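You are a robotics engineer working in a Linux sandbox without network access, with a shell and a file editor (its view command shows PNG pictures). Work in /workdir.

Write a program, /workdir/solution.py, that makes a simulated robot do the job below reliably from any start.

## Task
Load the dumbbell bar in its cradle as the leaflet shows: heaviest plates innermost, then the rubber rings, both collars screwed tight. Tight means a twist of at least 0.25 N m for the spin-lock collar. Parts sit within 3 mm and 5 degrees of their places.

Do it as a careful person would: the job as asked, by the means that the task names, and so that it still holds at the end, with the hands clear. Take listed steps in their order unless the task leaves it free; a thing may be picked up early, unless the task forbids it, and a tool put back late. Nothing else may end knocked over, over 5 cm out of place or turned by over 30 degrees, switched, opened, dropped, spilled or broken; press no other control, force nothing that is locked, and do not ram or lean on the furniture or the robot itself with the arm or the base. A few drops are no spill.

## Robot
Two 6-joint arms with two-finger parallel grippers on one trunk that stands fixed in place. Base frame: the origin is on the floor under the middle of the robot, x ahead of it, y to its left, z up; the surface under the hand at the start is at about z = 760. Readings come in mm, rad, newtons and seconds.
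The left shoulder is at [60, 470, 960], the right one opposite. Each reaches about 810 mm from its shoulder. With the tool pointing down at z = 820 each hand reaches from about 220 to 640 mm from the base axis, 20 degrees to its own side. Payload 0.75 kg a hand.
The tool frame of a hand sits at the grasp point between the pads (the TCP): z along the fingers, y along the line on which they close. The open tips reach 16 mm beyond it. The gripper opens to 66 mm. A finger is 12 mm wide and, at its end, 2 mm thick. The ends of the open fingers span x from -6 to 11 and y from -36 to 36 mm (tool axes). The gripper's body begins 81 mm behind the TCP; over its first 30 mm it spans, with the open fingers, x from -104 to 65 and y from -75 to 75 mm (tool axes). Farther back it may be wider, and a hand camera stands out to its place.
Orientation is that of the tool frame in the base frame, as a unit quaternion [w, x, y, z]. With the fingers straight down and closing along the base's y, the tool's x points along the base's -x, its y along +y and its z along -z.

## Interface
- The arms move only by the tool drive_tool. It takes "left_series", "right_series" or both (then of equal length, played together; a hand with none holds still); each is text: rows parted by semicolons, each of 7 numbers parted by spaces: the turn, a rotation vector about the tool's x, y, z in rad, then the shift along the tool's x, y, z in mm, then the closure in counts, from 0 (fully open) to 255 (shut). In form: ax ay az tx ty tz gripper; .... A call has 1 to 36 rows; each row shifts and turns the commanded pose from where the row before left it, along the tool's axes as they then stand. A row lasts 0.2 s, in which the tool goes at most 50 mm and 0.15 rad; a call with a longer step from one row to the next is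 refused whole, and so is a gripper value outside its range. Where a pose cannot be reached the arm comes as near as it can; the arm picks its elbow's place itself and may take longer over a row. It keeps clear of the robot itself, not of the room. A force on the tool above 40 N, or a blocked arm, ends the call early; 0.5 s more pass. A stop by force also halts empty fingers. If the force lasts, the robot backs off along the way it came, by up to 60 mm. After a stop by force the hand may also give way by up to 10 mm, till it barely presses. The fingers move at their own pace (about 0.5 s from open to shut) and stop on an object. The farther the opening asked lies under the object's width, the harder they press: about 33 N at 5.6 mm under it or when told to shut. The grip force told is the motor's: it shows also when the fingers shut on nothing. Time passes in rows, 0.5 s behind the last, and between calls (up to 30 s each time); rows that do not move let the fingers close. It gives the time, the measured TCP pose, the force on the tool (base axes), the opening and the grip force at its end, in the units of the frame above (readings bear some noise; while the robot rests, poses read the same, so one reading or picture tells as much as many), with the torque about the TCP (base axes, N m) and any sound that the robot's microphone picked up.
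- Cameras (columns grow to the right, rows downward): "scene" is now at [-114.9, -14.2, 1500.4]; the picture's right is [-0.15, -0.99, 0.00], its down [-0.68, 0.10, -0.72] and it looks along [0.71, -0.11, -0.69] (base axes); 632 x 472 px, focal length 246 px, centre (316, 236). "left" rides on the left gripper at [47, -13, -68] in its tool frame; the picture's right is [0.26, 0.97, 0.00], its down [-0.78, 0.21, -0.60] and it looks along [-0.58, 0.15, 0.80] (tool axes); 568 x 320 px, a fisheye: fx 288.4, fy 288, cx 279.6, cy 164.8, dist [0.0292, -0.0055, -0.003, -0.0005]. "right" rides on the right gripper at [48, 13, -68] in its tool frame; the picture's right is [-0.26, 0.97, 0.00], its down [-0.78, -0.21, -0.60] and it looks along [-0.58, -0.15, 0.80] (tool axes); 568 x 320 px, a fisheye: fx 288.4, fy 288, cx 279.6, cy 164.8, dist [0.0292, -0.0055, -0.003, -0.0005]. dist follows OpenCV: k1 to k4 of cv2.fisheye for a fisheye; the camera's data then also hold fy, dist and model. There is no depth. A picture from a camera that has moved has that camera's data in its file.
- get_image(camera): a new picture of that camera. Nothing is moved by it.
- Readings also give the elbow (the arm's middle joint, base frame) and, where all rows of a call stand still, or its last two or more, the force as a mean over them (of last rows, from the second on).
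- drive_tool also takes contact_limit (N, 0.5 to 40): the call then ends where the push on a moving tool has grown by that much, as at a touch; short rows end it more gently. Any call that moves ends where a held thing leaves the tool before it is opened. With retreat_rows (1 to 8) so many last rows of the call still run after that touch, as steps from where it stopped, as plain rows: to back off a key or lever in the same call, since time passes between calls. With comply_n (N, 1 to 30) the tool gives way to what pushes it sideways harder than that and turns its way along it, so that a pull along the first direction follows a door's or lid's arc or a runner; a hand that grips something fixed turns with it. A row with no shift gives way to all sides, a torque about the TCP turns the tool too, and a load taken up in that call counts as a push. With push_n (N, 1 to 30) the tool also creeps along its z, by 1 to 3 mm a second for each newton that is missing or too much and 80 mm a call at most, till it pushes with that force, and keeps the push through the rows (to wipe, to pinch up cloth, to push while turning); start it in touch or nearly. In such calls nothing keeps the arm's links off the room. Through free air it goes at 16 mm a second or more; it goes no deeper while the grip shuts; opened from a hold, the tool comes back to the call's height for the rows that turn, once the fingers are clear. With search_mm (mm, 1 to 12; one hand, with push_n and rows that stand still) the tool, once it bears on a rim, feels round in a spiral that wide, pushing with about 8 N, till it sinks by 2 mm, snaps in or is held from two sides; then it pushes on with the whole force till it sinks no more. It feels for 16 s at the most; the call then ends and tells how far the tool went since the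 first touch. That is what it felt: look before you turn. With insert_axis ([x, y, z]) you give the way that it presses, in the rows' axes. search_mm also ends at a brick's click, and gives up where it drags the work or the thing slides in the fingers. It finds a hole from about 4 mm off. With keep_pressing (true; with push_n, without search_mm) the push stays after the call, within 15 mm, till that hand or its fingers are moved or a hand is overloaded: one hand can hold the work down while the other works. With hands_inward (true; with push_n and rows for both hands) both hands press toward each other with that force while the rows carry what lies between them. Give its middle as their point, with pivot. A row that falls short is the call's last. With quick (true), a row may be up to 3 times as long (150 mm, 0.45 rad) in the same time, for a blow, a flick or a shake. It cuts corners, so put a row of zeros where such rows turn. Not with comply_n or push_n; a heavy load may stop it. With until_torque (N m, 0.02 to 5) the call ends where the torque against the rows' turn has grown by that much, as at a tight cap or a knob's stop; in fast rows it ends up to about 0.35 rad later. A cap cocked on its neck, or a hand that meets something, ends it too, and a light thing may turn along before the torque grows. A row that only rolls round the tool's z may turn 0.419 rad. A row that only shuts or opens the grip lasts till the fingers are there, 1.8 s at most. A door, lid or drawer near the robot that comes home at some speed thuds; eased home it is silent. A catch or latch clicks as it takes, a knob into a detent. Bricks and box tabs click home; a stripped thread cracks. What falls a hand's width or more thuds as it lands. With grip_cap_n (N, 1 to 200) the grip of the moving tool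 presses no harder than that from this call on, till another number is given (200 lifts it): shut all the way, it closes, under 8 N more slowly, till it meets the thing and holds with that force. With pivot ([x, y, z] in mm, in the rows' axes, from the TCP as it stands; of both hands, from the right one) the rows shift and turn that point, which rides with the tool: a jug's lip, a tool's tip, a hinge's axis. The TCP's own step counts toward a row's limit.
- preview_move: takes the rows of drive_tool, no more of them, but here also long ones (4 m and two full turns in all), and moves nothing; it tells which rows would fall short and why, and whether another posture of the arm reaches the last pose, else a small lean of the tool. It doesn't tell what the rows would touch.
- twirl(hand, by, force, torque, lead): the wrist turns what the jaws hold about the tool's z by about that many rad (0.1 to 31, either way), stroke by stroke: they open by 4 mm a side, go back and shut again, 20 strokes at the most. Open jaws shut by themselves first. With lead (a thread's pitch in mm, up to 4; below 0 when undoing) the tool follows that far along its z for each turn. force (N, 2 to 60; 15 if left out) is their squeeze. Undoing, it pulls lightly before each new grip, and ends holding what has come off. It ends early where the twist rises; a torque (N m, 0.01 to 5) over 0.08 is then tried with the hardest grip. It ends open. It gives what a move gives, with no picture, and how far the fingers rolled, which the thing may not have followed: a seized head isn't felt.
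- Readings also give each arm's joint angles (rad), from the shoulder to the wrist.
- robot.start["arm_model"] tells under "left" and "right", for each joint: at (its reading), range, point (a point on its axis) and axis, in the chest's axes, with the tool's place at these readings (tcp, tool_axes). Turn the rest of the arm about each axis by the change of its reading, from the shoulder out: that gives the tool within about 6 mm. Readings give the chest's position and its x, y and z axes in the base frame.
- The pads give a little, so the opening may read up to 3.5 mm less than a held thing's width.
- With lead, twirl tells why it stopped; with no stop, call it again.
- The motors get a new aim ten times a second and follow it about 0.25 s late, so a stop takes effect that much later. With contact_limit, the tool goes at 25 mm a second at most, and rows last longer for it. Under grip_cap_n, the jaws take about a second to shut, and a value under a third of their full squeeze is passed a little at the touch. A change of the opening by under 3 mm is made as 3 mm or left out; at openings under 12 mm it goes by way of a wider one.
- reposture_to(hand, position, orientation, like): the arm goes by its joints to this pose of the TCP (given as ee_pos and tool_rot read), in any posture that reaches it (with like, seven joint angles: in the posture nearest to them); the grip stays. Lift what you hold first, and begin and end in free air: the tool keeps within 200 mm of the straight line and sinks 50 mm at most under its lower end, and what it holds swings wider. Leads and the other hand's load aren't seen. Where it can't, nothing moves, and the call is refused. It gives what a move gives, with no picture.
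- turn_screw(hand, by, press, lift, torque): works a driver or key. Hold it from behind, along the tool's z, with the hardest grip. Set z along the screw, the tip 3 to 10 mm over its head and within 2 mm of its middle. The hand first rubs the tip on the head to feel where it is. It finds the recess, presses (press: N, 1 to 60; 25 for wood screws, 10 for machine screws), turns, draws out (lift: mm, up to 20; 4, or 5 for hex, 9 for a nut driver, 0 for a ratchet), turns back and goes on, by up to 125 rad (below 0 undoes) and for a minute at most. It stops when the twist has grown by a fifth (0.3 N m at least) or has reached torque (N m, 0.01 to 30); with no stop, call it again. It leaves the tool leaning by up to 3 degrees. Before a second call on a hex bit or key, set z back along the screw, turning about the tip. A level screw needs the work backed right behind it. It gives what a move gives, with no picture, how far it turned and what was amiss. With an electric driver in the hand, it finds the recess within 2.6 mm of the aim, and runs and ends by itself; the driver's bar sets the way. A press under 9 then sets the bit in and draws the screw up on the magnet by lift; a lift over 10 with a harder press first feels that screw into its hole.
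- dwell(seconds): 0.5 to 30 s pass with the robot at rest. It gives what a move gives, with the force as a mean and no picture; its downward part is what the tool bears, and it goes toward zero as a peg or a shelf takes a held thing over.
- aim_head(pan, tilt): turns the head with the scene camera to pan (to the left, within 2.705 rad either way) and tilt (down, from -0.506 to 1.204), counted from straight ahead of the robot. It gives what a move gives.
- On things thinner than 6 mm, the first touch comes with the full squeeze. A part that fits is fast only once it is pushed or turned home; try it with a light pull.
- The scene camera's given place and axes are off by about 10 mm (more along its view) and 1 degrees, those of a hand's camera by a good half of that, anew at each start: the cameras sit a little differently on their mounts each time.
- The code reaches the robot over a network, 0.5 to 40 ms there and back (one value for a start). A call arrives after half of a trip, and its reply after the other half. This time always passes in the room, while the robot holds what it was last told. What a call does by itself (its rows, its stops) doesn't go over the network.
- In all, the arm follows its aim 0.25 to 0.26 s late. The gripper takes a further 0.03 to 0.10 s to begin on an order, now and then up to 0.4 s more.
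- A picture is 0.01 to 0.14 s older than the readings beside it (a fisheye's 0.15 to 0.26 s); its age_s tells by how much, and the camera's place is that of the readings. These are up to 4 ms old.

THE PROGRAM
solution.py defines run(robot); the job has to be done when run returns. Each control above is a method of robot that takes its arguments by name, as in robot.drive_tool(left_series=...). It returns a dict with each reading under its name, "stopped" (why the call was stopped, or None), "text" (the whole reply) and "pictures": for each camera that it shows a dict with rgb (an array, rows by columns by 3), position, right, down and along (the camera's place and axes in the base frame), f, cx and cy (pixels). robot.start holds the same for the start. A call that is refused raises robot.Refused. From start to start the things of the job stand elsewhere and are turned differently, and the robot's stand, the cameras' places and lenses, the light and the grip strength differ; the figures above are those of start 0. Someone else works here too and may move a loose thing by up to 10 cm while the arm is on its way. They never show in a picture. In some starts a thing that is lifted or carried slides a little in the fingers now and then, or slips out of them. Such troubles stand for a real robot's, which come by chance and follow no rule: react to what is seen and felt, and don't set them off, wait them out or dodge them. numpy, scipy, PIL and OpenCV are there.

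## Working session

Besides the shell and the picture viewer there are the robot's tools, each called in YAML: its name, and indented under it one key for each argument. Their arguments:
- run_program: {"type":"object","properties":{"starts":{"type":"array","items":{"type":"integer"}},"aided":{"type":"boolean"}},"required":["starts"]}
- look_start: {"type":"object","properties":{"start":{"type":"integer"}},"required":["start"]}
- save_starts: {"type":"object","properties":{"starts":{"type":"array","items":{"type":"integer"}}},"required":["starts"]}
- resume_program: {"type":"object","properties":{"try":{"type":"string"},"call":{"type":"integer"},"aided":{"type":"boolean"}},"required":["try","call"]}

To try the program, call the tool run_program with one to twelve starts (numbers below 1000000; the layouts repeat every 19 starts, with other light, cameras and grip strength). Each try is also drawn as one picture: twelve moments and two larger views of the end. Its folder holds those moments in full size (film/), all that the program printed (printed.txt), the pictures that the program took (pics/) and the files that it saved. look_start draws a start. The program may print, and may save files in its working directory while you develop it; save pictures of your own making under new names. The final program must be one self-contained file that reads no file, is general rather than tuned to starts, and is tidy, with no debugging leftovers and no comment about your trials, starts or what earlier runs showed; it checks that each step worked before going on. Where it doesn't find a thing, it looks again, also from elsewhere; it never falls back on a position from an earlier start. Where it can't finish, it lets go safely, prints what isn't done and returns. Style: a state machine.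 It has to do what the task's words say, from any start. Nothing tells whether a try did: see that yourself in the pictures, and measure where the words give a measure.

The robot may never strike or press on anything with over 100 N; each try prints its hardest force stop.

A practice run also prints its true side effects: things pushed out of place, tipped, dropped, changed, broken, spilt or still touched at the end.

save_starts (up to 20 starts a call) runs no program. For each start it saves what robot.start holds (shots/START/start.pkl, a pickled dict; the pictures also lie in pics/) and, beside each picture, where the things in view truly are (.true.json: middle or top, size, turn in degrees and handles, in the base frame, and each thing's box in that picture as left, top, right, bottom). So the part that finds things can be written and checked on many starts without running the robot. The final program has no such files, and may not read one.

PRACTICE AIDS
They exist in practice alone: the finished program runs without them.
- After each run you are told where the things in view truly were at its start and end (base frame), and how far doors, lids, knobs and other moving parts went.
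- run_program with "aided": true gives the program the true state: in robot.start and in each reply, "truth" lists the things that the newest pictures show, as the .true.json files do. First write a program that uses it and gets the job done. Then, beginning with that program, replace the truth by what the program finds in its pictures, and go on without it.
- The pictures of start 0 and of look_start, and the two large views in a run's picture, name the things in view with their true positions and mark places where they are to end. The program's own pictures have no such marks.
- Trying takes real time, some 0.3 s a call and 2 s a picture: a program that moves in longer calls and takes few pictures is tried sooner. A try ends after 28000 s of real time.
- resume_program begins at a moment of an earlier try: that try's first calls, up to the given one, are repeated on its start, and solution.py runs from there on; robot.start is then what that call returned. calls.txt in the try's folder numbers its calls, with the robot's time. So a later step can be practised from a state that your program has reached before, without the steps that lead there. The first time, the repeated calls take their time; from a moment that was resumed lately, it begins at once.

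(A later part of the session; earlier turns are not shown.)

```bash
cd /workdir/dev; cat p4_job.py
```

```text
# ---------------------------------------------------------------- the job

FINGERTIPS = np.array([-1.8, 0.0, 16.0])    # the edge that leads when both fingers push
GAP = 4.0                 # between a part and the bar's tip before it is fed on
LOBE = np.pi / 3          # from one lobe of the collar to the next
STROKE = 2 * LOBE
SNUG, TIGHT = 0.2, 0.45   # N m as read, which includes about 0.1 N m of the wrist's own friction
TRIES = 6                 # troubles borne in one step


class Job:
    """The state machine. Each state is a method that returns the name of the next one."""

    def __init__(self, robot):
        self.cell = Cell(robot)
        self.eyes = Eyes(self.cell)
        self.ends = [End(Arm(self.cell, "left"), 1), End(Arm(self.cell, "right"), -1)]
        self.steps = [(end, kind) for kind in ORDER for end in self.ends] + [(self.ends[0], COLLAR)]
        self.end, self.kind = self.steps[0]
        self.held = None      # the part in the hand, in the tool frame
        self.line = None      # where its middle is fed from, and the tool's axes for that
        self.troubles, self.trouble = 0, None
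        self.state = "wake"

    def advance(self):
        try:
            return getattr(self, self.state)()
        except (Trouble, np.linalg.LinAlgError, cv2.error) as trouble:
            self.troubles, self.trouble = self.troubles + 1, trouble
            print(f"Trouble in {self.state}: {trouble}")
            return "recover" if self.troubles <= TRIES else "give_up"

    @property
    def arm(self):
        return self.end.arm

    @property
    def part(self):
        """The step's part as last seen in its holder."""
        if self.kind not in self.end.waiting:
            raise Trouble(f"the {self.arm.name} holder has not been found")
        return self.end.waiting[self.kind]

    # -- moves that several states share

    def pitch_for(self, places, axis, spot, best=36):
        """The side grip, with the pitch nearest to `best`, in which the arm reaches these places with ease."""
        tools = [side_grip(axis, pitch) for pitch in sorted(range(5, 55, 5), key=lambda degrees: abs(degrees - best))]
        return min(tools, key=lambda tool: max(self.arm.strain(place, tool, spot) for place in places))

    @staticmethod
    def rise(arm):
        """Take an empty hand up above all the things."""
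        at = arm.pose()[0]
        missing = TABLE + 200 - at[2]
        if missing > 10:
            arm.shift((UP + 0.4 * unit(across(arm.chain.points[0] - at, UP))) * missing)

    def park(self, end):
        arm, place, tool = end.arm, np.array([300.0, end.side * 400.0, TABLE + 300]), side_grip(LEFT, 0)
        try:
            self.rise(arm)
            arm.move(place, tool, pace=38)
        except OutOfReach:
            arm.follow([arm.solve(place, tool, arm.chain.zero)])

    def slide(self, spot, tool, origin, direction, length, force, most):
        """Push from origin till `length` is covered or `most` newtons move nothing; gives the way covered."""
        arm, step = self.arm, 3.0
        covered = (arm.pose(spot)[0] - origin) @ direction
        for _ in range(50):
            if covered > length - 0.5 or force > most:
                break
            step = min(step, length - covered, max(length - covered - 2.0, 1.0))
            arm.press(origin + direction * (covered + step), tool, spot, direction * max(force, 0.01))
            before, covered = covered, (arm.pose(spot)[0] - origin) @ direction
            gain = covered - before
            if gain < max(0.8, 0.5 * step):
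                force += max(1.0, 0.35 * force)
            elif gain > step + 2.0:
                force = max(force - 1.0, 0.0)
            step = float(np.clip(gain * 1.5, 0.5, 7.0))
        return covered

    def feel_in(self, origin, tool):
        """Rub the held part round on the bar's tip till it sinks on; gives the origin of the line on which it did."""
        arm, inward = self.arm, -self.end.outward
        ahead = np.cross(inward, UP)
        arm.press(origin + inward * (GAP + 1.0), tool, arm.spot, inward * 0.01)
        for count in range(22):
            radius, angle = 1.05 * np.sqrt(max(count - 1, 0)), 2.4 * count
            line = origin + radius * (ahead * np.cos(angle) + UP * np.sin(angle))
            covered = (arm.pose(arm.spot)[0] - origin) @ inward
            arm.press(line + inward * (covered + 1.5), tool, arm.spot, inward * (1.5 if count < 2 else 3.0))
            way = arm.pose(arm.spot)[0] - origin
            if way @ inward > GAP + 5.5:
                return origin + across(way, inward)
        raise Trouble(f"the {self.kind.name} does not go onto the bar")

    def check_hold(self):
        """Feel and see how the part sits in the fingers; gives the picture."""
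        if not self.gripping():
            raise Trouble(f"the {self.kind.name} has left the fingers")
        view = self.eyes.look(self.arm)
        self.held = self.eyes.fit_held(view, self.held)
        self.arm.spot = self.held.centre
        return view

    def gripping(self):
        low, high = (44, 57) if self.kind is COLLAR else (self.kind.thickness - 3.5, self.kind.thickness + 3)
        return low < self.arm.width < high

    def holding(self):
        return self.held is not None and self.gripping()

    def over_slot(self):
        return norm((self.arm.pose(self.arm.spot)[0] - self.part.centre)[:2]) < 25

    def back_off(self):
        """Draw the held part off the bar, if it is on it or at its tip."""
        arm, end = self.arm, self.end
        at = arm.pose(arm.spot)[0]
        missing = BAR_HALF + self.kind.thickness / 2 + 30 - end.distance(at)
        if missing > 0 and norm(across(at - end.tip, end.outward)) < 40:
            arm.shift(end.outward * missing, pace=8)

    def set_down(self):
        at, tool = self.arm.pose(self.arm.spot)
        self.slide(self.arm.spot, tool, at, -UP, at[2] - TABLE, 1.0, 8.0)
        self.let_go()

    def withdraw(self):
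        """Take the hand, which carries nothing, away from the things."""
        arm = self.arm
        if arm.pose()[0][2] < TABLE + 185:
            self.let_go()
        arm.weight, arm.spot, self.held = 0.0, ORIGIN, None
        self.park(self.end)

    def let_go(self):
        """Open the fingers and draw them back the way they came."""
        arm, kind = self.arm, self.kind
        arm.weight, arm.spot, self.held = 0.0, ORIGIN, None
        arm.relax()
        arm.jaws(66 if kind is COLLAR else max(kind.thickness + 8, arm.width))
        arm.shift(-arm.pose()[1][:, 2] * (kind.radius + 25), pace=15)

    def see_bar(self, spread, slack, cradle=False):
        """Look at the bar's end with an empty hand, and check that its outermost part is on it."""
        end = self.end
        fit = self.eyes.fit_bar(self.eyes.look(self.arm), end, spread, slack, cradle)
        if end.loaded and fit.support(end.outermost.look) < 0.28:
            raise Trouble(f"the {end.outermost.name} does not show on the bar")

    # -- states: finding the way about

    def wake(self):
        for end in self.ends:
            end.arm.anchor()
            self.park(end)
            self.eyes.calibrate(end.arm)
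        return "survey"

    def survey(self):
        pan, tilt = ((0.0, 0.8), (0.0, 0.65), (0.3, 0.8), (-0.3, 0.8), (0.0, 1.0))[self.troubles % 5]
        self.cell.call("aim_head", pan=pan, tilt=tilt)
        self.eyes.survey(self.ends)
        return "sight_bar"

    def sight_bar(self):
        arm, end = self.arm, self.end
        arm.jaws(66, wait=False)
        tools = [fork_grip(end.outward, lean + 5 * (self.troubles % 3)) for lean in (10, 20, 30)]
        poses = [(end.point(BAR_HALF + 30) - tool[:, 2] * 110, tool) for tool in tools]
        arm.move(*min(poses, key=lambda pose: arm.strain(*pose)), pace=38)
        self.see_bar(15.0, 3.0, cradle=True)
        if end.outermost is COLLAR:
            return "take_collar"
        return "push" if end.loaded and (self.kind in end.loaded or end.slack > end.outermost.play + 3) else "find"

    def find(self):
        arm, end, kind = self.arm, self.end, self.kind
        arm.jaws(66, wait=False)
        for along in (0, 70, -70):
            centre = self.part.centre + end.row * along
            height = TABLE + 200 - centre[2]
            if kind is COLLAR:
                arm.move(centre + UP * height + end.row * 80, fork_grip(end.row, 15), pace=38)
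            else:
                axis = rotation(UP * -end.side * np.radians(25 + 10 * (self.troubles % 2))) @ end.row * end.side
                place = centre + height * (UP - 0.65 * np.cross(axis, UP))
                arm.move(place, self.pitch_for([place], axis, ORIGIN, best=10), pace=38)
            found = self.eyes.find(end, self.part)
            if found:
                end.note_found(found)
                return "grasp"
        raise Trouble(f"the {arm.name} {kind.name} is not to be seen")

    # -- states: fetching a part

    def grasp(self):
        arm, end, kind = self.arm, self.end, self.kind
        spot, sighted = np.array(kind.spot, float), self.part.centre
        if kind is COLLAR:
            hover, near, spreads = spot + [5, 0, 70], spot + [3, 0, 8], (8.0, 4.5)
            tool = fork_grip(self.part.normal, 30)
        else:
            hover, near, spreads = np.array([-5.0, end.side * 18.0, kind.radius + 50]), spot + [0, 0, 5], (8.0, 2.0)
            tool = self.pitch_for([self.part.centre], self.part.normal * end.side, spot)
            arm.jaws(kind.thickness + 28, wait=False)
        if kind is RING:    # seen edge on it tells little of its depth, so that is taken from the plate before it
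            end.waiting[kind], spreads = end.like_last(self.part), ((2.0, 7.0, 2.0), (0.8, 2.0, 0.8))
        normal = tool.T @ self.part.normal
        arm.move(self.part.centre, tool, hover)
        end.waiting[kind] = self.eyes.refine(end, self.part, spreads[0], 0.04)
        tool = turn_onto(tool @ normal, self.part.normal) @ tool
        if kind is not COLLAR:
            arm.move(self.part.centre, tool, np.array([spot[0] - 8, 0, kind.radius + 28]), pace=15)
        arm.move(self.part.centre, tool, near, pace=12)
        end.waiting[kind] = self.eyes.refine(end, self.part, spreads[1], 0.015)
        end.parallax = self.part.centre - sighted
        arm.move(self.part.centre, tool, spot, pace=8, within=1.2)
        arm.jaws(0)
        if not self.gripping():
            raise Trouble(f"the fingers missed the {kind.name}")
        self.held = Part(kind, spot, normal)
        return "lift"

    def lift(self):
        arm = self.arm
        arm.weight, arm.spot = self.kind.mass * 9.81, self.held.centre
        tcp, tool = arm.pose()
        arm.shift(UP * 25, pace=8)
        try:
            self.check_hold()
        finally:
            self.end.foot = tcp + tool @ self.held.centre - UP * self.kind.radius
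        if not self.held.well_held():
            raise Trouble(f"the {self.kind.name} has slid in the fingers")
        return "carry"

    def carry(self):
        arm, end, kind = self.arm, self.end, self.kind
        goal = end.point(BAR_HALF + kind.thickness / 2 + 40)
        if kind is COLLAR:
            tool = fork_grip(end.outward, 30)
        else:
            tool = self.pitch_for([goal, end.point(BAR_HALF - 25)], end.outward * end.side, arm.spot)
        self.travel(goal + UP * (8, -2, -10)[self.troubles % 3], tool)
        self.line = goal, tool
        return "aim"

    def travel(self, goal, tool):
        """Carry the held part over the holder's rail and the bar's tip, and lower it to a place."""
        arm = self.arm
        at = arm.pose(arm.spot)[0]
        if norm((goal - at)[:2]) > 60:
            height = HOLDER_FLOOR + self.kind.radius + 98
            for place, axes in ((at, None), (goal, tool)):
                arm.move(across(place, UP) + UP * height, axes, arm.spot, pace=22)
        arm.move(goal, tool, arm.spot, pace=18)

    # -- states: putting it on the bar

    def aim(self):
        arm, end, kind = self.arm, self.end, self.kind
        for gap, spread, above in ((20.0, 11.0, 1.5), (GAP, 5.0, 0.0), (GAP, (2.2, 0.8, 2.2), 0.0)):
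            self.eyes.fit_bar(self.check_hold(), end, spread, 1.0)
            at, tool = arm.pose(arm.spot)[0], self.line[1]
            tool = turn_onto(tool @ self.held.normal, end.axis) @ tool
            along = (at - end.tip) @ end.axis
            origin = at - across(at - end.tip, end.axis) + end.outward * (gap + kind.thickness / 2 - along)
            self.line = origin, tool
            if norm(origin - at) > 1.0:
                arm.move(origin + UP * above, tool, arm.spot, pace=8, within=None if above else 1.0)
        return "thread"

    def thread(self):
        arm, end, kind = self.arm, self.end, self.kind
        origin, tool = self.line
        start = BAR_HALF + kind.thickness / 2 + GAP
        length = start - min(kind.home + kind.short + max(end.slack, 0) * (kind is not COLLAR), BAR_HALF - 7)
        while arm.chain.inverse(origin - end.outward * (length + 10), tool, arm.q, arm.spot) is None and length > 20:
            length -= 3
        covered = self.slide(arm.spot, tool, self.feel_in(origin, tool), -end.outward, length, 1.0, 6.0)
        arm.relax()
        if start - covered > BAR_HALF - 4.5 or not self.gripping():
            raise Trouble(f"the {kind.name} does not go far enough onto the bar")
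        end.loaded[kind], end.roll = start - covered, 0.0
        self.let_go()
        if kind is COLLAR:
            return "sight_bar"
        arm.shift(UP * 40 + end.outward * 50)
        return "push"

    def push(self):
        """Push the outermost part home with both fingertips astride the bar."""
        arm, end = self.arm, self.end
        kind, tool = end.outermost, fork_grip(end.outward, 45)
        arm.jaws(min(50, 1.6 * kind.radius), wait=False)
        arm.move(end.point(BAR_HALF + 45) + UP * 70, tool, FINGERTIPS)
        extra, reached = 0.0, False
        for attempt in range(5):
            arm.move(end.point(BAR_HALF + 25) + UP * 15, tool, FINGERTIPS, pace=20)
            self.see_bar(2.4 if attempt else 9.0, 3.0)
            left = end.slack - kind.play
            if left < 1.0 + 0.4 * attempt:
                break
            if attempt == 4:
                raise Trouble(f"the {kind.name} stays {end.slack:.0f} mm from its place")
            extra = min(extra + 0.8 * left * reached, 7.0)      # the fingers end that much short of where they seem
            tool, length = fork_grip(end.axis, 45), 5 + left + extra
            origin = end.point(end.loaded[kind] + kind.thickness / 2 + 5) + UP * 4
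            arm.move(origin, tool, FINGERTIPS, pace=10, within=2)
            most = 3 + 0.35 * end.loose_weight + 2 * attempt
            covered = self.slide(FINGERTIPS, tool, origin, -end.outward, length, 1.5, most)
            reached = covered > length - 1.0
            end.loaded[kind] -= max(covered - 5 - extra, 0)
            end.close_up()
        arm.shift(UP * 95 + end.outward * 20)
        return "step_done" if self.kind in end.loaded else "find"

    # -- states: screwing a collar

    def take_collar(self):
        arm, end = self.arm, self.end
        arm.move(end.point(BAR_HALF + 65) + UP * 100, fork_grip(end.outward, 45))
        arm.move(end.point(BAR_HALF + 42) + UP * 50, fork_grip(end.outward, 68), pace=15)
        self.see_bar(12.0, 1.5)
        arm.move(end.point(BAR_HALF + 29) + UP * 3, fork_grip(end.outward, 90), pace=10, within=2)
        self.see_bar(6.0, 1.5)
        arm.move(end.point(end.loaded[COLLAR] + 28), fork_grip(end.axis, 90), pace=8, within=1.5)
        self.see_bar(2.4, 1.0)
        return "screw"

    def screw(self):
        """Turn the collar till two grips in a row find it tight.

        While the other end is open, the collar is only started on its thread, lest a jolt shake that end's load off.
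        """
        end, tight = self.end, False
        alone = any(COLLAR not in other.loaded for other in self.ends)
        for stroke in range(30):
            if stroke % 3 == 0:
                self.face_collar()
                self.see_bar(1.5, 1.0)
                if alone and end.slack < 8.0:
                    return "leave_collar"
            was_tight, tight = tight, self.turn_collar(gently=tight) >= TIGHT
            if was_tight and tight:
                self.see_bar(1.5, 1.0)
                if end.slack > 2.0:
                    raise Trouble(f"the collar is stiff {end.slack:.0f} mm from its place")
                return "leave_collar"
        raise Trouble("the collar does not come tight")

    def face_collar(self):
        """Put the open fingers round the collar, in line with its lobes; gives the turn that the wrist has left."""
        end = self.end
        used = (end.roll + 0.15) % LOBE - 0.15
        tool = fork_grip(end.axis, 90) @ rotation([0, 0, used - STROKE * (end.side > 0)])
        self.arm.move(end.point(end.loaded[COLLAR] + 11), tool, pace=8, within=1.0)
        return STROKE - used

    def turn_collar(self, gently):
        """One stroke, ended early once the collar is tight; gives the last twist."""
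        arm, end = self.arm, self.end
        stroke = self.face_collar()
        arm.jaws(0)
        if not self.gripping():
            raise Trouble("the fingers missed the collar")
        q, angle, twist = arm.q, 0.0, 0.0
        while angle < stroke - 0.05 and twist < TIGHT:
            angle = min(angle + (0.1 if gently or twist > SNUG else LOBE / 3), stroke)
            twist = arm.roll(q, angle, -end.outward * 2.5)
        level, upward = square_axes(end.axis)
        jaws = arm.pose()[1][:, 1]
        end.roll = np.arctan2(jaws @ upward, jaws @ level)
        end.loaded[COLLAR] = max(end.loaded[COLLAR] - THREAD_PITCH * angle / (2 * np.pi), COLLAR.home)
        end.close_up()
        arm.relax()
        arm.jaws(66)
        return twist

    def leave_collar(self):
        arm, end = self.arm, self.end
        arm.shift(end.outward * (BAR_HALF + 27 - end.distance(arm.pose()[0])), pace=12)
        arm.move(end.point(BAR_HALF + 42) + UP * 50, fork_grip(end.outward, 68), pace=15)
        arm.move(end.point(BAR_HALF + 65) + UP * 110, fork_grip(end.outward, 45))
        return "step_done"

    # -- states: ending a step, well or not

    def step_done(self):
        self.park(self.end)
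        self.steps.pop(0)
        self.troubles = 0
        if not self.steps:
            print("Done: the bar is loaded and both collars are tight.")
            return None
        self.end, self.kind = self.steps[0]
        return "sight_bar"

    def recover(self):
        if self.holding():
            self.back_off()
            return "put_back" if self.over_slot() or self.troubles % 3 == 0 else "carry"
        self.withdraw()
        self.arm.anchor()
        return "survey" if len(self.eyes.mounts) == len(self.ends) else "wake"

    def put_back(self):
        """Stand the held part in its slot again."""
        arm, slot = self.arm, self.part
        tool = turn_onto(arm.pose()[1] @ self.held.normal, slot.normal) @ arm.pose()[1]
        if not self.over_slot():
            self.travel(slot.centre + UP * 50, tool)
        for aside in (0, 2, -2, 4, -4):
            height = (arm.pose(arm.spot)[0] - slot.centre)[2]
            origin = slot.centre + slot.normal * aside + UP * height
            if self.slide(arm.spot, tool, origin, -UP, height + 2, 1.0, 8.0) > height - 4:
                break
        self.let_go()
        self.rise(arm)
        return "sight_bar"

    def give_up(self):
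        """Let go safely: a held part goes back into its slot, or else down onto what is under it."""
        for action in (self.back_off, self.put_back, self.set_down):
            with suppress(Trouble):
                if self.holding():
                    action()
        with suppress(Trouble):
            self.withdraw()
        print(f"Stopped, as {self.trouble}. Not done: "
              + ", ".join(dict.fromkeys(f"{end.arm.name} {kind.name}" for end, kind in self.steps)))
        return None


def run(robot):
    job = Job(robot)
    while job.state:
        job.state = job.advance()
```

```bash
cd /workdir; cat dev/tr.sh; ls runs | grep 030; grep -h "calib" runs/030_start*/out.txt | cut -c1-330 | head -30
```

```text
#!/bin/bash
# tr.sh run [context]  -> lines before each trouble
for d in "$@"; do echo "#### $d"; grep -v "      press" runs/$d/out.txt | grep -B${B:-3} '^!!' | cut -c1-${W:-220}; done
030_start10
030_start12
030_start14
030_start15
030_start16
030_start18
030_start2
030_start6
030_start8
030_start9
   calib [(array([-2. , -2.1, -0.1]), '0.66/213 bla0.66'), (array([-2.2, -2.2,  0.9]), '0.60/209 bla0.60'), (array([-2.2, -2.1,  1. ]), '0.62/205 bla0.62')]
   calib [(array([  3.7,   4.9, -14.4]), '0.66/259 bla0.66'), (array([  3.8,   4.7, -14.1]), '0.66/252 bla0.66'), (array([  4.1,   4.7, -14.4]), '0.68/235 bla0.68')]
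   calib [(array([-6.9, -5.1, -1.3]), '0.67/209 bla0.67'), (array([-7.2, -5.1, -0.5]), '0.67/206 bla0.67'), (array([-6.9, -5. , -1.2]), '0.62/202 bla0.62')]
   calib [(array([ 1.7,  4.5, -3.8]), '0.66/230 bla0.66'), (array([ 1.9,  4.5, -4.1]), '0.67/226 bla0.67'), (array([ 2.3,  4.5, -4.5]), '0.66/221 bla0.66')]
   calib [(array([ 2.4, -1.1, -4.7]), '0.58/234 bla0.58'), (array([ 2.4, -1. , -4.1]), '0.63/229 bla0.63'), (array([ 2.3, -1.1, -3.7]), '0.67/222 bla0.67')]
   calib [(array([  7.6,  -1.8, -11.4]), '0.66/257 bla0.66'), (array([  8.1,  -1.9, -10.6]), '0.66/250 bla0.66'), (array([  8.3,  -1.7, -10.9]), '0.65/242 bla0.65')]
   calib [(array([-8. , -0.8, 11.5]), '0.64/188 bla0.64'), (array([-8.2, -0.6, 12.5]), '0.65/185 bla0.65'), (array([-8.3, -0.5, 12.7]), '0.63/183 bla0.63')]
   calib [(array([-6.4, -1.5, -3.1]), '0.67/210 bla0.67'), (array([-6.3, -1.6, -2.7]), '0.67/207 bla0.67'), (array([-6.3, -1.5, -2.5]), '0.67/203 bla0.67')]
   calib [(array([ 2.4, -1.6, -8.8]), '0.67/240 bla0.67'), (array([ 1.9, -1.5, -7.3]), '0.62/234 bla0.62'), (array([ 2.1, -1.6, -7.5]), '0.63/227 bla0.63')]
   calib [(array([ 0.1, -1.5, -1.8]), '0.66/218 bla0.66'), (array([-0.4, -1.5, -1.4]), '0.67/215 bla0.67'), (array([-0.1, -1.5, -1.4]), '0.66/211 bla0.66')]
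   calib [(array([-2.7, -2.7,  1.6]), '0.65/211 bla0.65'), (array([-2.5, -2.8,  1.5]), '0.66/209 bla0.66'), (array([-2. , -2.8,  1.4]), '0.58/203 bla0.58')]
   calib [(array([ 6.4,  5.5, -6.4]), '0.66/243 bla0.66'), (array([ 6.3,  5.3, -6. ]), '0.66/238 bla0.66'), (array([ 6.2,  5.1, -5.6]), '0.66/229 bla0.66')]
   calib [(array([  5.3,  -0.9, -12.9]), '0.61/259 bla0.61'), (array([  5.3,  -1.3, -12.3]), '0.60/252 bla0.60'), (array([  5.3,  -1.3, -12.3]), '0.68/234 bla0.68')]
   calib [(array([-1. ,  0.9, -1.4]), '0.67/218 bla0.67'), (array([-1.1,  0.8, -1.1]), '0.66/216 bla0.66'), (array([-1.1,  1.2, -0.6]), '0.67/209 bla0.67')]
   calib [(array([ 1. , -7.8, -4.3]), '0.66/229 bla0.66'), (array([ 1.3, -7.7, -4.3]), '0.67/226 bla0.67'), (array([ 0.8, -8. , -3.5]), '0.62/218 bla0.62')]
   calib [(array([ 14.2,   4.1, -22. ]), '0.70/293 bla0.70'), (array([ 14.5,   4. , -22.3]), '0.72/264 bla0.72'), (array([ 14.3,   4.3, -21.8]), '0.78/224 bla0.78')]
   calib [(array([-3.4, -4.8, -0.2]), '0.65/215 bla0.65'), (array([-3.5, -4.8,  0.8]), '0.65/211 bla0.65'), (array([-3.5, -5. ,  1.1]), '0.62/205 bla0.62')]
   calib [(array([  6.1,   2.1, -12.7]), '0.67/260 bla0.67'), (array([  6.2,   2. , -12.8]), '0.67/255 bla0.67'), (array([  6.4,   2. , -12.8]), '0.66/240 bla0.66')]
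   calib [(array([-0.3, -2.5,  4.7]), '0.61/207 bla0.61'), (array([-1.1, -2.4,  6.7]), '0.63/201 bla0.63'), (array([-0.6, -2.3,  5.9]), '0.65/199 bla0.65')]
   calib [(array([ 3.4,  0.3, -2.1]), '0.65/227 bla0.65'), (array([ 3.7,  0.1, -2.9]), '0.66/224 bla0.66'), (array([ 4. , -0.1, -3.6]), '0.68/220 bla0.68')]
```

```bash
cd /workdir; grep -n "TROUBLE" runs/030_start15/out.txt | cut -c1-220; grep -n -B14 -m1 "TROUBLE" runs/030_start15/out.txt | cut -c1-300; cat dev/replay.py
```

```text
435:!! TROUBLE the right collar is no longer where it was | part [343, -249, 796] y-94 t90 bar [524, 20, 850] y-90 t0 holder [349, -180, 797] y-92 t0
445:!! TROUBLE the right collar is no longer where it was | part [343, -249, 796] y-94 t90 bar [524, 20, 850] y-90 t0 cradle [525, 20, 812] y-90 t0 holder [349, -180, 797] y-92 t0
455:!! TROUBLE the right collar is no longer where it was | part [343, -249, 796] y-94 t90 bar [524, 20, 850] y-90 t0 cradle [525, 20, 812] y-90 t0 holder [349, -180, 797] y-92 t0
465:!! TROUBLE the right collar is no longer where it was | part [343, -249, 796] y-94 t90 bar [524, 20, 850] y-90 t0 cradle [525, 20, 812] y-90 t0 holder [349, -180, 797] y-92 t0
475:!! TROUBLE the right collar is no longer where it was | part [343, -249, 796] y-94 t90 bar [524, 20, 850] y-90 t0 holder [349, -180, 797] y-92 t0
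485:!! TROUBLE the right collar is no longer where it was | part [343, -249, 796] y-94 t90 bar [524, 20, 850] y-90 t0 cradle [525, 20, 812] y-90 t0 holder [349, -180, 797] y-92 t0
495:!! TROUBLE the right collar is no longer where it was | part [343, -249, 796] y-94 t90 bar [524, 20, 850] y-90 t0 cradle [525, 20, 812] y-90 t0 holder [349, -180, 797] y-92 t0
421-      roll #649 120 w=46.8 twist=0.09 lag=-13 F=[-1.2, 4.1, 1.0] | part [524, 159, 850] y0 t90 bar [524, 20, 850] y-90 t0 cradle [525, 20, 812] y-90 t0 holder [352, 215, 797] y-92 t0
422-      roll #661 120 w=47.2 twist=0.04 lag=-5 F=[0.6, 2.0, 1.0] | part [524, 159, 850] y180 t90 bar [524, 20, 850] y-90 t0 cradle [525, 20, 812] y-90 t0 holder [352, 215, 797] y-92 t0
423-   bar #669 moved [-0.2  0.2 -0.2] err [1.9 0.1 5.3] ax [ 1.1 57.  -2. ] slack [-0.3  3.   4.2  4.6  6.8  9. ] true [0.  3.  3.  4.  7.5 9. ] | 0.93/571 bla0.82 blu0.94 chr0.87 gre0.96 met0.86 red0.94 yel0.96
424-      roll #691 120 w=46.8 twist=0.06 lag=-11 F=[-5.4, 5.5, 1.4] | part [524, 158, 850] y0 t90 bar [524, 20, 850] y-90 t0 cradle [525, 20, 812] y-90 t0 holder [352, 215, 797] y-92 t0
425-      roll #705 120 w=46.8 twist=0.08 lag=-8 F=[-2.2, 4.1, 2.2] | part [524, 157, 850] y180 t90 bar [524, 20, 850] y-90 t0 cradle [525, 20, 812] y-90 t0 holder [352, 215, 797] y-92 t0
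426-   bar #711 moved [ 0.3 -0.3  0. ] err [ 2.2 -0.2  5.3] ax [ 1.2 57.  -1.9] slack [-0.5  2.6  3.8  4.4  6.5  7.1] true [0.  3.  3.  4.  7.5 7. ] | 0.96/582 bla0.86 blu0.96 chr0.90 gre0.94 met0.92 red0.94 yel0.97
427-== call 711 t=940 real=1405 leave_collar left collar
428-== call 714 t=948 real=1410 step_done left collar
429-== call 715 t=952 real=1413 sight_bar right collar
430-   bar #717 moved [6.7 0.6 2.1] err [ 3.1 -0.6 -1.1] ax [ -1.7 -57.    0.1] slack [1.  4.3 4.2 3.6 3.4] true [0.  3.  4.  4.  3.5] | 0.83/611 bla0.84 blu0.94 gre0.95 met0.75 red0.89 rib0.31 thr0.70 yel0.95
431-== call 717 t=955 real=1420 find right collar
432-   find #719 moved [-9.7  2.   2.1] err [ 0.4 -5.5  2.6] n [ -3.8 -56.9   1.1] | 0.69/132 chr0.69 ; 0.69/132 chr0.69 ; 0.43/96 chr0.43
433-== call 719 t=961 real=1425 grasp right collar
434-   refine #721 NONE | 0.46/145 chr0.42 met0.69 ; 0.46/145 chr0.42 met0.69
435:!! TROUBLE the right collar is no longer where it was | part [343, -249, 796] y-94 t90 bar [524, 20, 850] y-90 t0 holder [349, -180, 797] y-92 t0
import vz,sys,copy,time
from vz import *
LOOK={k.look:k for k in ORDER}
def heavy(x):
    if isinstance(x,tuple) and x and isinstance(x[0],str):
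        if x[0]=='Part': return Part(LOOK[x[1]],x[2].copy(),x[3].copy())
        if x[0]=='End':
            e=End(None,x[1]['side'])
            for k,v in x[1].items(): setattr(e,k,{LOOK[a]:heavy(b) for a,b in v.items()} if isinstance(v,dict) else copy.deepcopy(v))
            return e
    return x
_c={}
def data(r):
    if r not in _c:
        d=rundir(r); _c[r]=({e['n']:e for e in pics(r)},pickle.load(open(d+'/mounts.pkl','rb')),pickle.load(open(d+'/vis.pkl','rb')) if os.path.exists(d+'/vis.pkl') else None)
    return _c[r]
def view_of(r,n):
    P,M,_=data(r); e=P[n]; v=HandView(picture(e),*M[e['cam']],e['rep']['read'][e['cam']+'_grip_width']); v.block(v.fingers); return v,e
LAST=[]
_fo=fit_outlines
def fo(v,b,s):
    f=_fo(v,b,s); LAST.append((f,np.vstack(DEBUG) if DEBUG else np.zeros((0,2)))); return f
vz.fit_outlines=fo
def redo(r,n):
    """repeat the vision calls made on picture n; gives view, list of (name,result)"""
    v,e=view_of(r,n); out=[]; LAST.clear()
    class E(Eyes):
        def look(s,arm): return v
    for rec in data(r)[2]:
        if rec['n']!=n: continue
        a=[heavy(x) for x in rec['args']]
        try:
            if rec['name'] in('find','refine'):
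                a[1].arm=type('A',(),dict(name=e['cam'])); res=getattr(E(None),rec['name'])(*a[1:],**rec['kw'])
            elif rec['name']=='fit_held': res=Eyes.fit_held(v,*a[1:])
            else: a[1].arm=type('A',(),dict(name=e['cam'])); Eyes.fit_bar(v,*a[1:],**rec['kw']); res=a[1]
        except Trouble as t: res=str(t)
        out.append((rec,res))
    return v,e,out
def sup(f): return f'{f.support():.2f}/{len(f.hits)} ' + ' '.join(f'{l[:3]}{f.support(l):.2f}' for l in sorted(set(f.looks)))
if __name__=='__main__':
    ims=[]
    for a in sys.argv[1:]:
        r,ns=a.split(':')
        for n in map(int,ns.split(',')):
            v,e,out=redo(r,n); print(r,n,e['tag'],[sup(f) for f,_ in LAST],[x if isinstance(x,str) else getattr(x,'centre',getattr(x,'tip',None)) for _,x in out])
            F=LAST if out[-1][0]['name']!='fit_bar' or len(out)==1 else [max(LAST[:-1],key=lambda x:x[0].support()),LAST[-1]]
            if out[-1][0]['name']!='fit_bar' and F: F=[max(F,key=lambda x:x[0].support())]
            ims.append(show(v,None,f'{r} {n} {e["tag"]}',1.4,None,np.vstack([np.zeros((0,2))]+[p for _,p in F]),np.concatenate([np.zeros(0,bool)]+[f.hits for f,_ in F])))
    sheet(ims,2)
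```

```bash
cd /workdir/dev; export OMP_NUM_THREADS=1 OPENBLAS_NUM_THREADS=1; sed -n 436,496p ../runs/030_start15/out.txt | grep -E "refine|find" | cut -c1-200; python3 replay.py 030_start15:719,721
```

```text
== call 731 t=979 real=1447 find right collar
   find #733 moved [-0.8 -1.9  0.9] err [-0.4 -7.4  3.5] n [ -2.7 -56.9   1. ] | 0.70/132 chr0.70 ; 0.70/132 chr0.70 ; 0.32/87 chr0.32
   refine #735 NONE | 0.45/145 chr0.42 met0.56 ; 0.45/145 chr0.44 met0.50
== call 745 t=1003 real=1469 find right collar
   find #747 moved [-0.4 -0.7  0.9] err [-0.8 -8.1  4.4] n [ -2.9 -56.9   1.4] | 0.68/132 chr0.68 ; 0.66/132 chr0.66 ; 0.42/42 chr0.42
   refine #749 NONE | 0.51/145 chr0.47 met0.69 ; 0.51/145 chr0.47 met0.69
== call 759 t=1026 real=1492 find right collar
   find #761 moved [-0.4 -0.8  0.1] err [-1.2 -8.9  4.5] n [ -3.7 -56.9   1.6] | 0.60/132 chr0.60 ; 0.59/132 chr0.59 ; 0.35/122 chr0.35
   refine #763 NONE | 0.53/144 chr0.50 met0.73 ; 0.52/145 chr0.48 met0.75
== call 773 t=1050 real=1520 find right collar
   find #775 moved [ 1.3  0.6 -0.3] err [ 0.2 -8.2  4.2] n [ -3.7 -56.9   1.2] | 0.64/132 chr0.64 ; 0.64/132 chr0.64 ; 0.39/96 chr0.39
   refine #777 NONE | 0.52/145 chr0.48 met0.75 ; 0.55/145 chr0.51 met0.75
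== call 787 t=1073 real=1545 find right collar
   find #789 moved [-1.7 -1.5  0.4] err [-1.5 -9.7  4.7] n [ -2.8 -56.9   1.4] | 0.69/132 chr0.69 ; 0.68/132 chr0.68 ; 0.37/90 chr0.37
   refine #791 NONE | 0.52/144 chr0.48 met0.80 ; 0.51/144 chr0.47 met0.80
== call 801 t=1097 real=1573 find right collar
   find #803 moved [ 1.3  2.7 -1.1] err [-0.3 -7.   3.6] n [ -2.1 -56.9   1.4] | 0.65/132 chr0.65 ; 0.67/132 chr0.67 ; 0.32/112 chr0.32
   refine #805 NONE | 0.45/145 chr0.41 met0.69 ; 0.45/145 chr0.41 met0.62
030_start15 719 find collar ['0.69/132 chr0.69', '0.69/132 chr0.69', '0.43/96 chr0.43'] [array([ 343.4, -254.5,  798.6])]
030_start15 721 grasp collar ['0.46/145 chr0.42 met0.69', '0.46/145 chr0.42 met0.69'] ['the right collar is no longer where it was']
```

View /workdir/view/a.png

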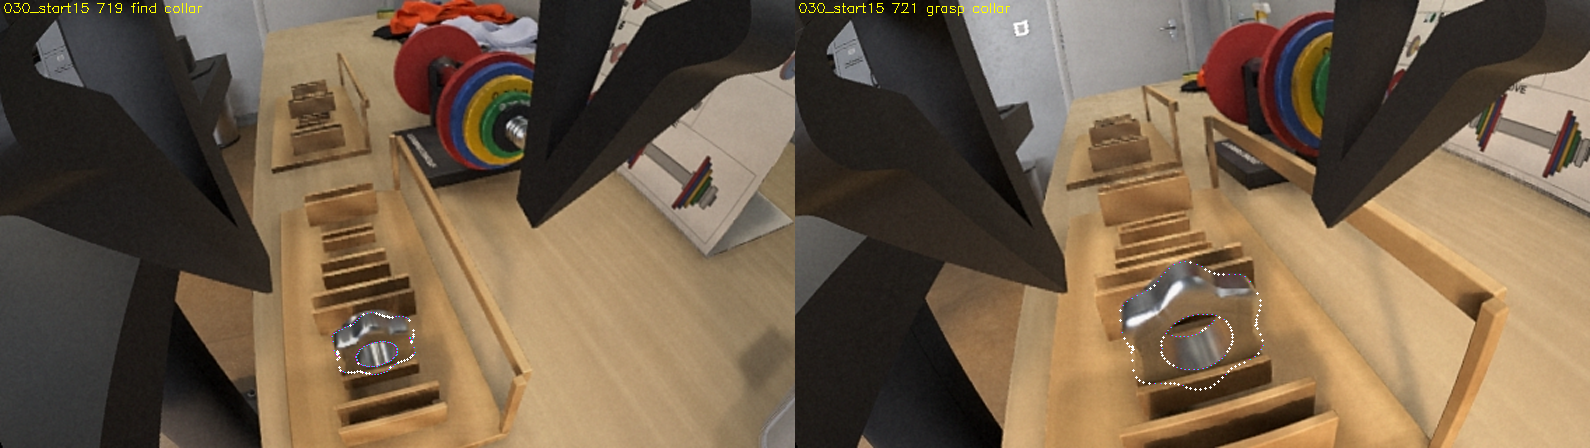

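```bash
cd /workdir; B=4 W=260 dev/tr.sh 030_start16 | head -90
```

```text
#### 030_start16
== call 31 t=51 real=94 carry left 1 kg plate
== call 34 t=57 real=105 aim left 1 kg plate
   held #35 w=9.9 [18.9  0.1 40.2] n [-0. -0. -0.] err [  0.  -18.8   9.5] | 0.81/178 met0.89 red0.77
   bar #35 NONE moved [-14.2  -4.3  15.7] err [ 4.3  8.3 -8.6] ax [ 0.9 56.6  6.9] slack [] true [] | 0.41/110 met0.04 rib0.60 thr0.60
!! TROUBLE the left end of the bar is not where it was | part [529, 240, 842] y116 t93 bar [525, 20, 850] y-90 t0 cradle [525, 20, 812] y-90 t0 holder [357, 222, 797] y-89 t0
--
== call 35 t=57 real=108 carry left 1 kg plate
== call 36 t=59 real=112 aim left 1 kg plate
   held #37 w=9.9 [19.1  0.1 40.1] n [ 0.1 -0.   0. ] err [ -0.1 -19.1   9.4] | 0.81/178 met0.91 red0.76
   bar #37 NONE moved [ -7.  -21.2  12. ] err [ 4.3  8.3 -8.6] ax [ 0.9 56.6  6.9] slack [] true [] | 0.36/130 met0.17 rib0.40 thr0.67
!! TROUBLE the left end of the bar is not where it was | part [528, 240, 831] y110 t93 bar [525, 20, 850] y-90 t0 cradle [525, 20, 812] y-90 t0 holder [357, 222, 797] y-89 t0
--
== call 37 t=59 real=115 carry left 1 kg plate
== call 38 t=62 real=119 aim left 1 kg plate
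   held #39 w=9.9 [19.2  0.1 40.1] n [ 0.  -0.  -0.1] err [ -0.4 -19.9   8.7] | 0.80/178 met0.91 red0.74
   bar #39 NONE moved [-11.6 -18.8  12.2] err [ 4.3  8.3 -8.6] ax [ 0.9 56.6  6.9] slack [] true [] | 0.37/135 met0.22 rib0.48 thr0.41
!! TROUBLE the left end of the bar is not where it was | part [529, 240, 825] y113 t93 bar [525, 20, 850] y-90 t0 cradle [525, 20, 812] y-90 t0 holder [357, 222, 797] y-89 t0
--
   bar #207 moved [ 0.2 -0.   1.1] err [ -1.3 -19.    8.5] ax [ 5.  56.7  3.3] slack [1.6] true [2.] | 0.80/206 met0.85 red0.78 rib0.73 thr0.80
== call 207 t=284 real=475 thread left 0.75 kg plate
== call 220 t=297 real=495 push left 0.75 kg plate
   bar #223 NONE moved [ -2.9 -15.2 -28.7] err [ -1.3 -19.    8.5] ax [ 5.  56.7  3.3] slack [ 1.6 28.4] true [ 2. 28.] | 0.40/247 blu0.28 met0.46 red0.58
!! TROUBLE the left end of the bar is not where it was | part [524, 138, 849] y174 t90 bar [524, 20, 850] y-90 t0 cradle [525, 20, 812] y-90 t0 holder [361, 225, 797] y-89 t0
--
   bar #330 moved [ 2.3 -0.7  1.7] err [ -1.2 -20.5   9.6] ax [ 5.4 56.6  3.4] slack [1.  4.6] true [2. 4.] | 0.83/193 blu0.82 met0.91 rib0.76 thr0.75
== call 335 t=458 real=723 thread left 0.5 kg plate
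== call 348 t=470 real=743 push left 0.5 kg plate
   bar #351 moved [-13.1  10.7 -24.5] err [-14.2  -9.8 -14.9] ax [ 6.2 55.1 13.3] slack [ 9.   8.4 29.4] true [ 2.  4. 28.] | 0.51/311 blu0.75 met0.41 red0.84 yel0.24
!! TROUBLE the 0.5 kg plate does not show on the bar | part [524, 148, 849] y180 t90 bar [524, 20, 850] y-90 t0 cradle [525, 20, 812] y-90 t0 holder [361, 225, 797] y-89 t0
--
== call 458 t=621 real=949 carry left 0.25 kg plate
== call 461 t=627 real=957 aim left 0.25 kg plate
   held #462 w=9.9 [ 7.5  0.3 32.2] n [ 0.3 -0.   0. ] err [ -0.9 -20.4   9.6] | 0.85/159 gre0.82 met0.85
   bar #462 NONE moved [ -2.3 -22.3   7.2] err [ 1.5  5.3 -7.7] ax [ 1.7 56.6  6.9] slack [0.7 2.8 2.5] true [1. 2. 2.] | 0.40/221 blu0.00 met0.26 rib0.52 thr0.43 yel0.30
!! TROUBLE the left end of the bar is not where it was | part [525, 239, 841] y107 t93 bar [524, 20, 850] y-90 t0 cradle [525, 20, 812] y-90 t0 holder [361, 225, 797] y-89 t0
--
== call 462 t=627 real=961 carry left 0.25 kg plate
== call 463 t=630 real=965 aim left 0.25 kg plate
   held #464 w=9.9 [ 7.4  0.3 32.2] n [ 0. -0. -0.] err [ -1.5 -21.8   9. ] | 0.84/160 gre0.80 met0.87
   bar #464 NONE moved [ -3.7 -22.5   9. ] err [ 1.5  5.3 -7.7] ax [ 1.7 56.6  6.9] slack [0.7 2.8 2.5] true [1. 2. 2.] | 0.40/201 met0.32 rib0.52 thr0.35 yel0.30
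!! TROUBLE the left end of the bar is not where it was | part [526, 240, 833] y111 t93 bar [524, 20, 850] y-90 t0 cradle [525, 20, 812] y-90 t0 holder [361, 225, 797] y-89 t0
--
== call 464 t=630 real=968 carry left 0.25 kg plate
== call 465 t=634 real=972 aim left 0.25 kg plate
   held #466 w=9.9 [ 7.5  0.3 32.2] n [-0.  0. -0.] err [ -1.3 -22.4   8.8] | 0.82/159 gre0.78 met0.85
   bar #466 NONE moved [17.2  6.2 19.3] err [ 1.5  5.3 -7.7] ax [ 1.7 56.6  6.9] slack [0.7 2.8 2.5] true [1. 2. 2.] | 0.35/130 blu0.00 met0.35 rib0.11 thr0.91 yel0.10
!! TROUBLE the left end of the bar is not where it was | part [525, 240, 824] y104 t93 bar [524, 20, 850] y-90 t0 cradle [525, 20, 812] y-90 t0 holder [361, 225, 797] y-89 t0
--
== call 502 t=678 real=1042 carry left 0.25 kg plate
== call 505 t=683 real=1052 aim left 0.25 kg plate
   held #506 w=9.9 [ 5.3  0.3 32.6] n [ 0.5 -0.   0.1] err [ -1.5 -21.4   8.7] | 0.81/166 gre0.77 met0.84
   bar #506 NONE moved [ -4.8 -25.3  11.1] err [  2.9   8.4 -10.1] ax [ 1.3 56.6  6.8] slack [1.6 3.1 2.8] true [1. 2. 2.] | 0.33/207 blu0.00 met0.18 rib0.52 thr0.29 yel0.33
!! TROUBLE the left end of the bar is not where it was | part [527, 242, 840] y101 t93 bar [524, 20, 850] y-90 t0 cradle [525, 20, 812] y-90 t0 holder [361, 225, 797] y-89 t0
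--
== call 506 t=683 real=1054 carry left 0.25 kg plate
== call 507 t=686 real=1058 aim left 0.25 kg plate
   held #508 w=9.9 [ 5.3  0.3 32.5] n [-0. -0. -0.] err [ -2.2 -21.8   9.2] | 0.84/166 gre0.82 met0.84
   bar #508 NONE moved [-1.9 -2.4 29. ] err [  2.9   8.4 -10.1] ax [ 1.3 56.6  6.8] slack [1.6 3.1 2.8] true [1. 2. 2.] | 0.34/120 blu0.00 met0.19 rib0.20 thr0.80 yel0.00
!! TROUBLE the left end of the bar is not where it was | part [527, 242, 830] y97 t93 bar [524, 20, 850] y-90 t0 cradle [525, 20, 812] y-90 t0 holder [361, 225, 797] y-89 t0
--
== call 508 t=686 real=1064 carry left 0.25 kg plate
== call 509 t=690 real=1069 aim left 0.25 kg plate
   held #510 w=9.9 [ 5.3  0.2 32.5] n [-0.  0. -0.] err [ -2.1 -22.4   8.8] | 0.82/166 gre0.78 met0.86
   bar #510 NONE moved [13.3 -5.4 17.9] err [  2.9   8.4 -10.1] ax [ 1.3 56.6  6.8] slack [1.6 3.1 2.8] true [1. 2. 2.] | 0.38/125 blu0.00 met0.36 rib0.24 thr0.91 yel0.00
!! TROUBLE the left end of the bar is not where it was | part [528, 243, 822] y99 t93 bar [524, 20, 850] y-90 t0 cradle [525, 20, 812] y-90 t0 holder [361, 225, 797] y-89 t0
--
== call 563 t=748 real=1163 carry left 0.25 kg plate
== call 566 t=753 real=1172 aim left 0.25 kg plate
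   held #567 w=9.9 [ 6.4  0.3 30.8] n [ 0.1 -0.  -0. ] err [ -1.4 -21.3   9.5] | 0.85/167 gre0.83 met0.86
   bar #567 NONE moved [ -5.5 -39.1   5.4] err [  3.    8.3 -10.5] ax [ 1.4 56.6  6.6] slack [1.8 3.  3. ] true [1. 2. 2.] | 0.35/152 blu0.25 met0.46 rib0.24 thr0.19 yel0.44
!! TROUBLE the left end of the bar is not where it was | part [529, 244, 839] y142 t93 bar [524, 20, 850] y-90 t0 cradle [525, 20, 812] y-90 t0 holder [361, 226, 797] y-89 t0
```

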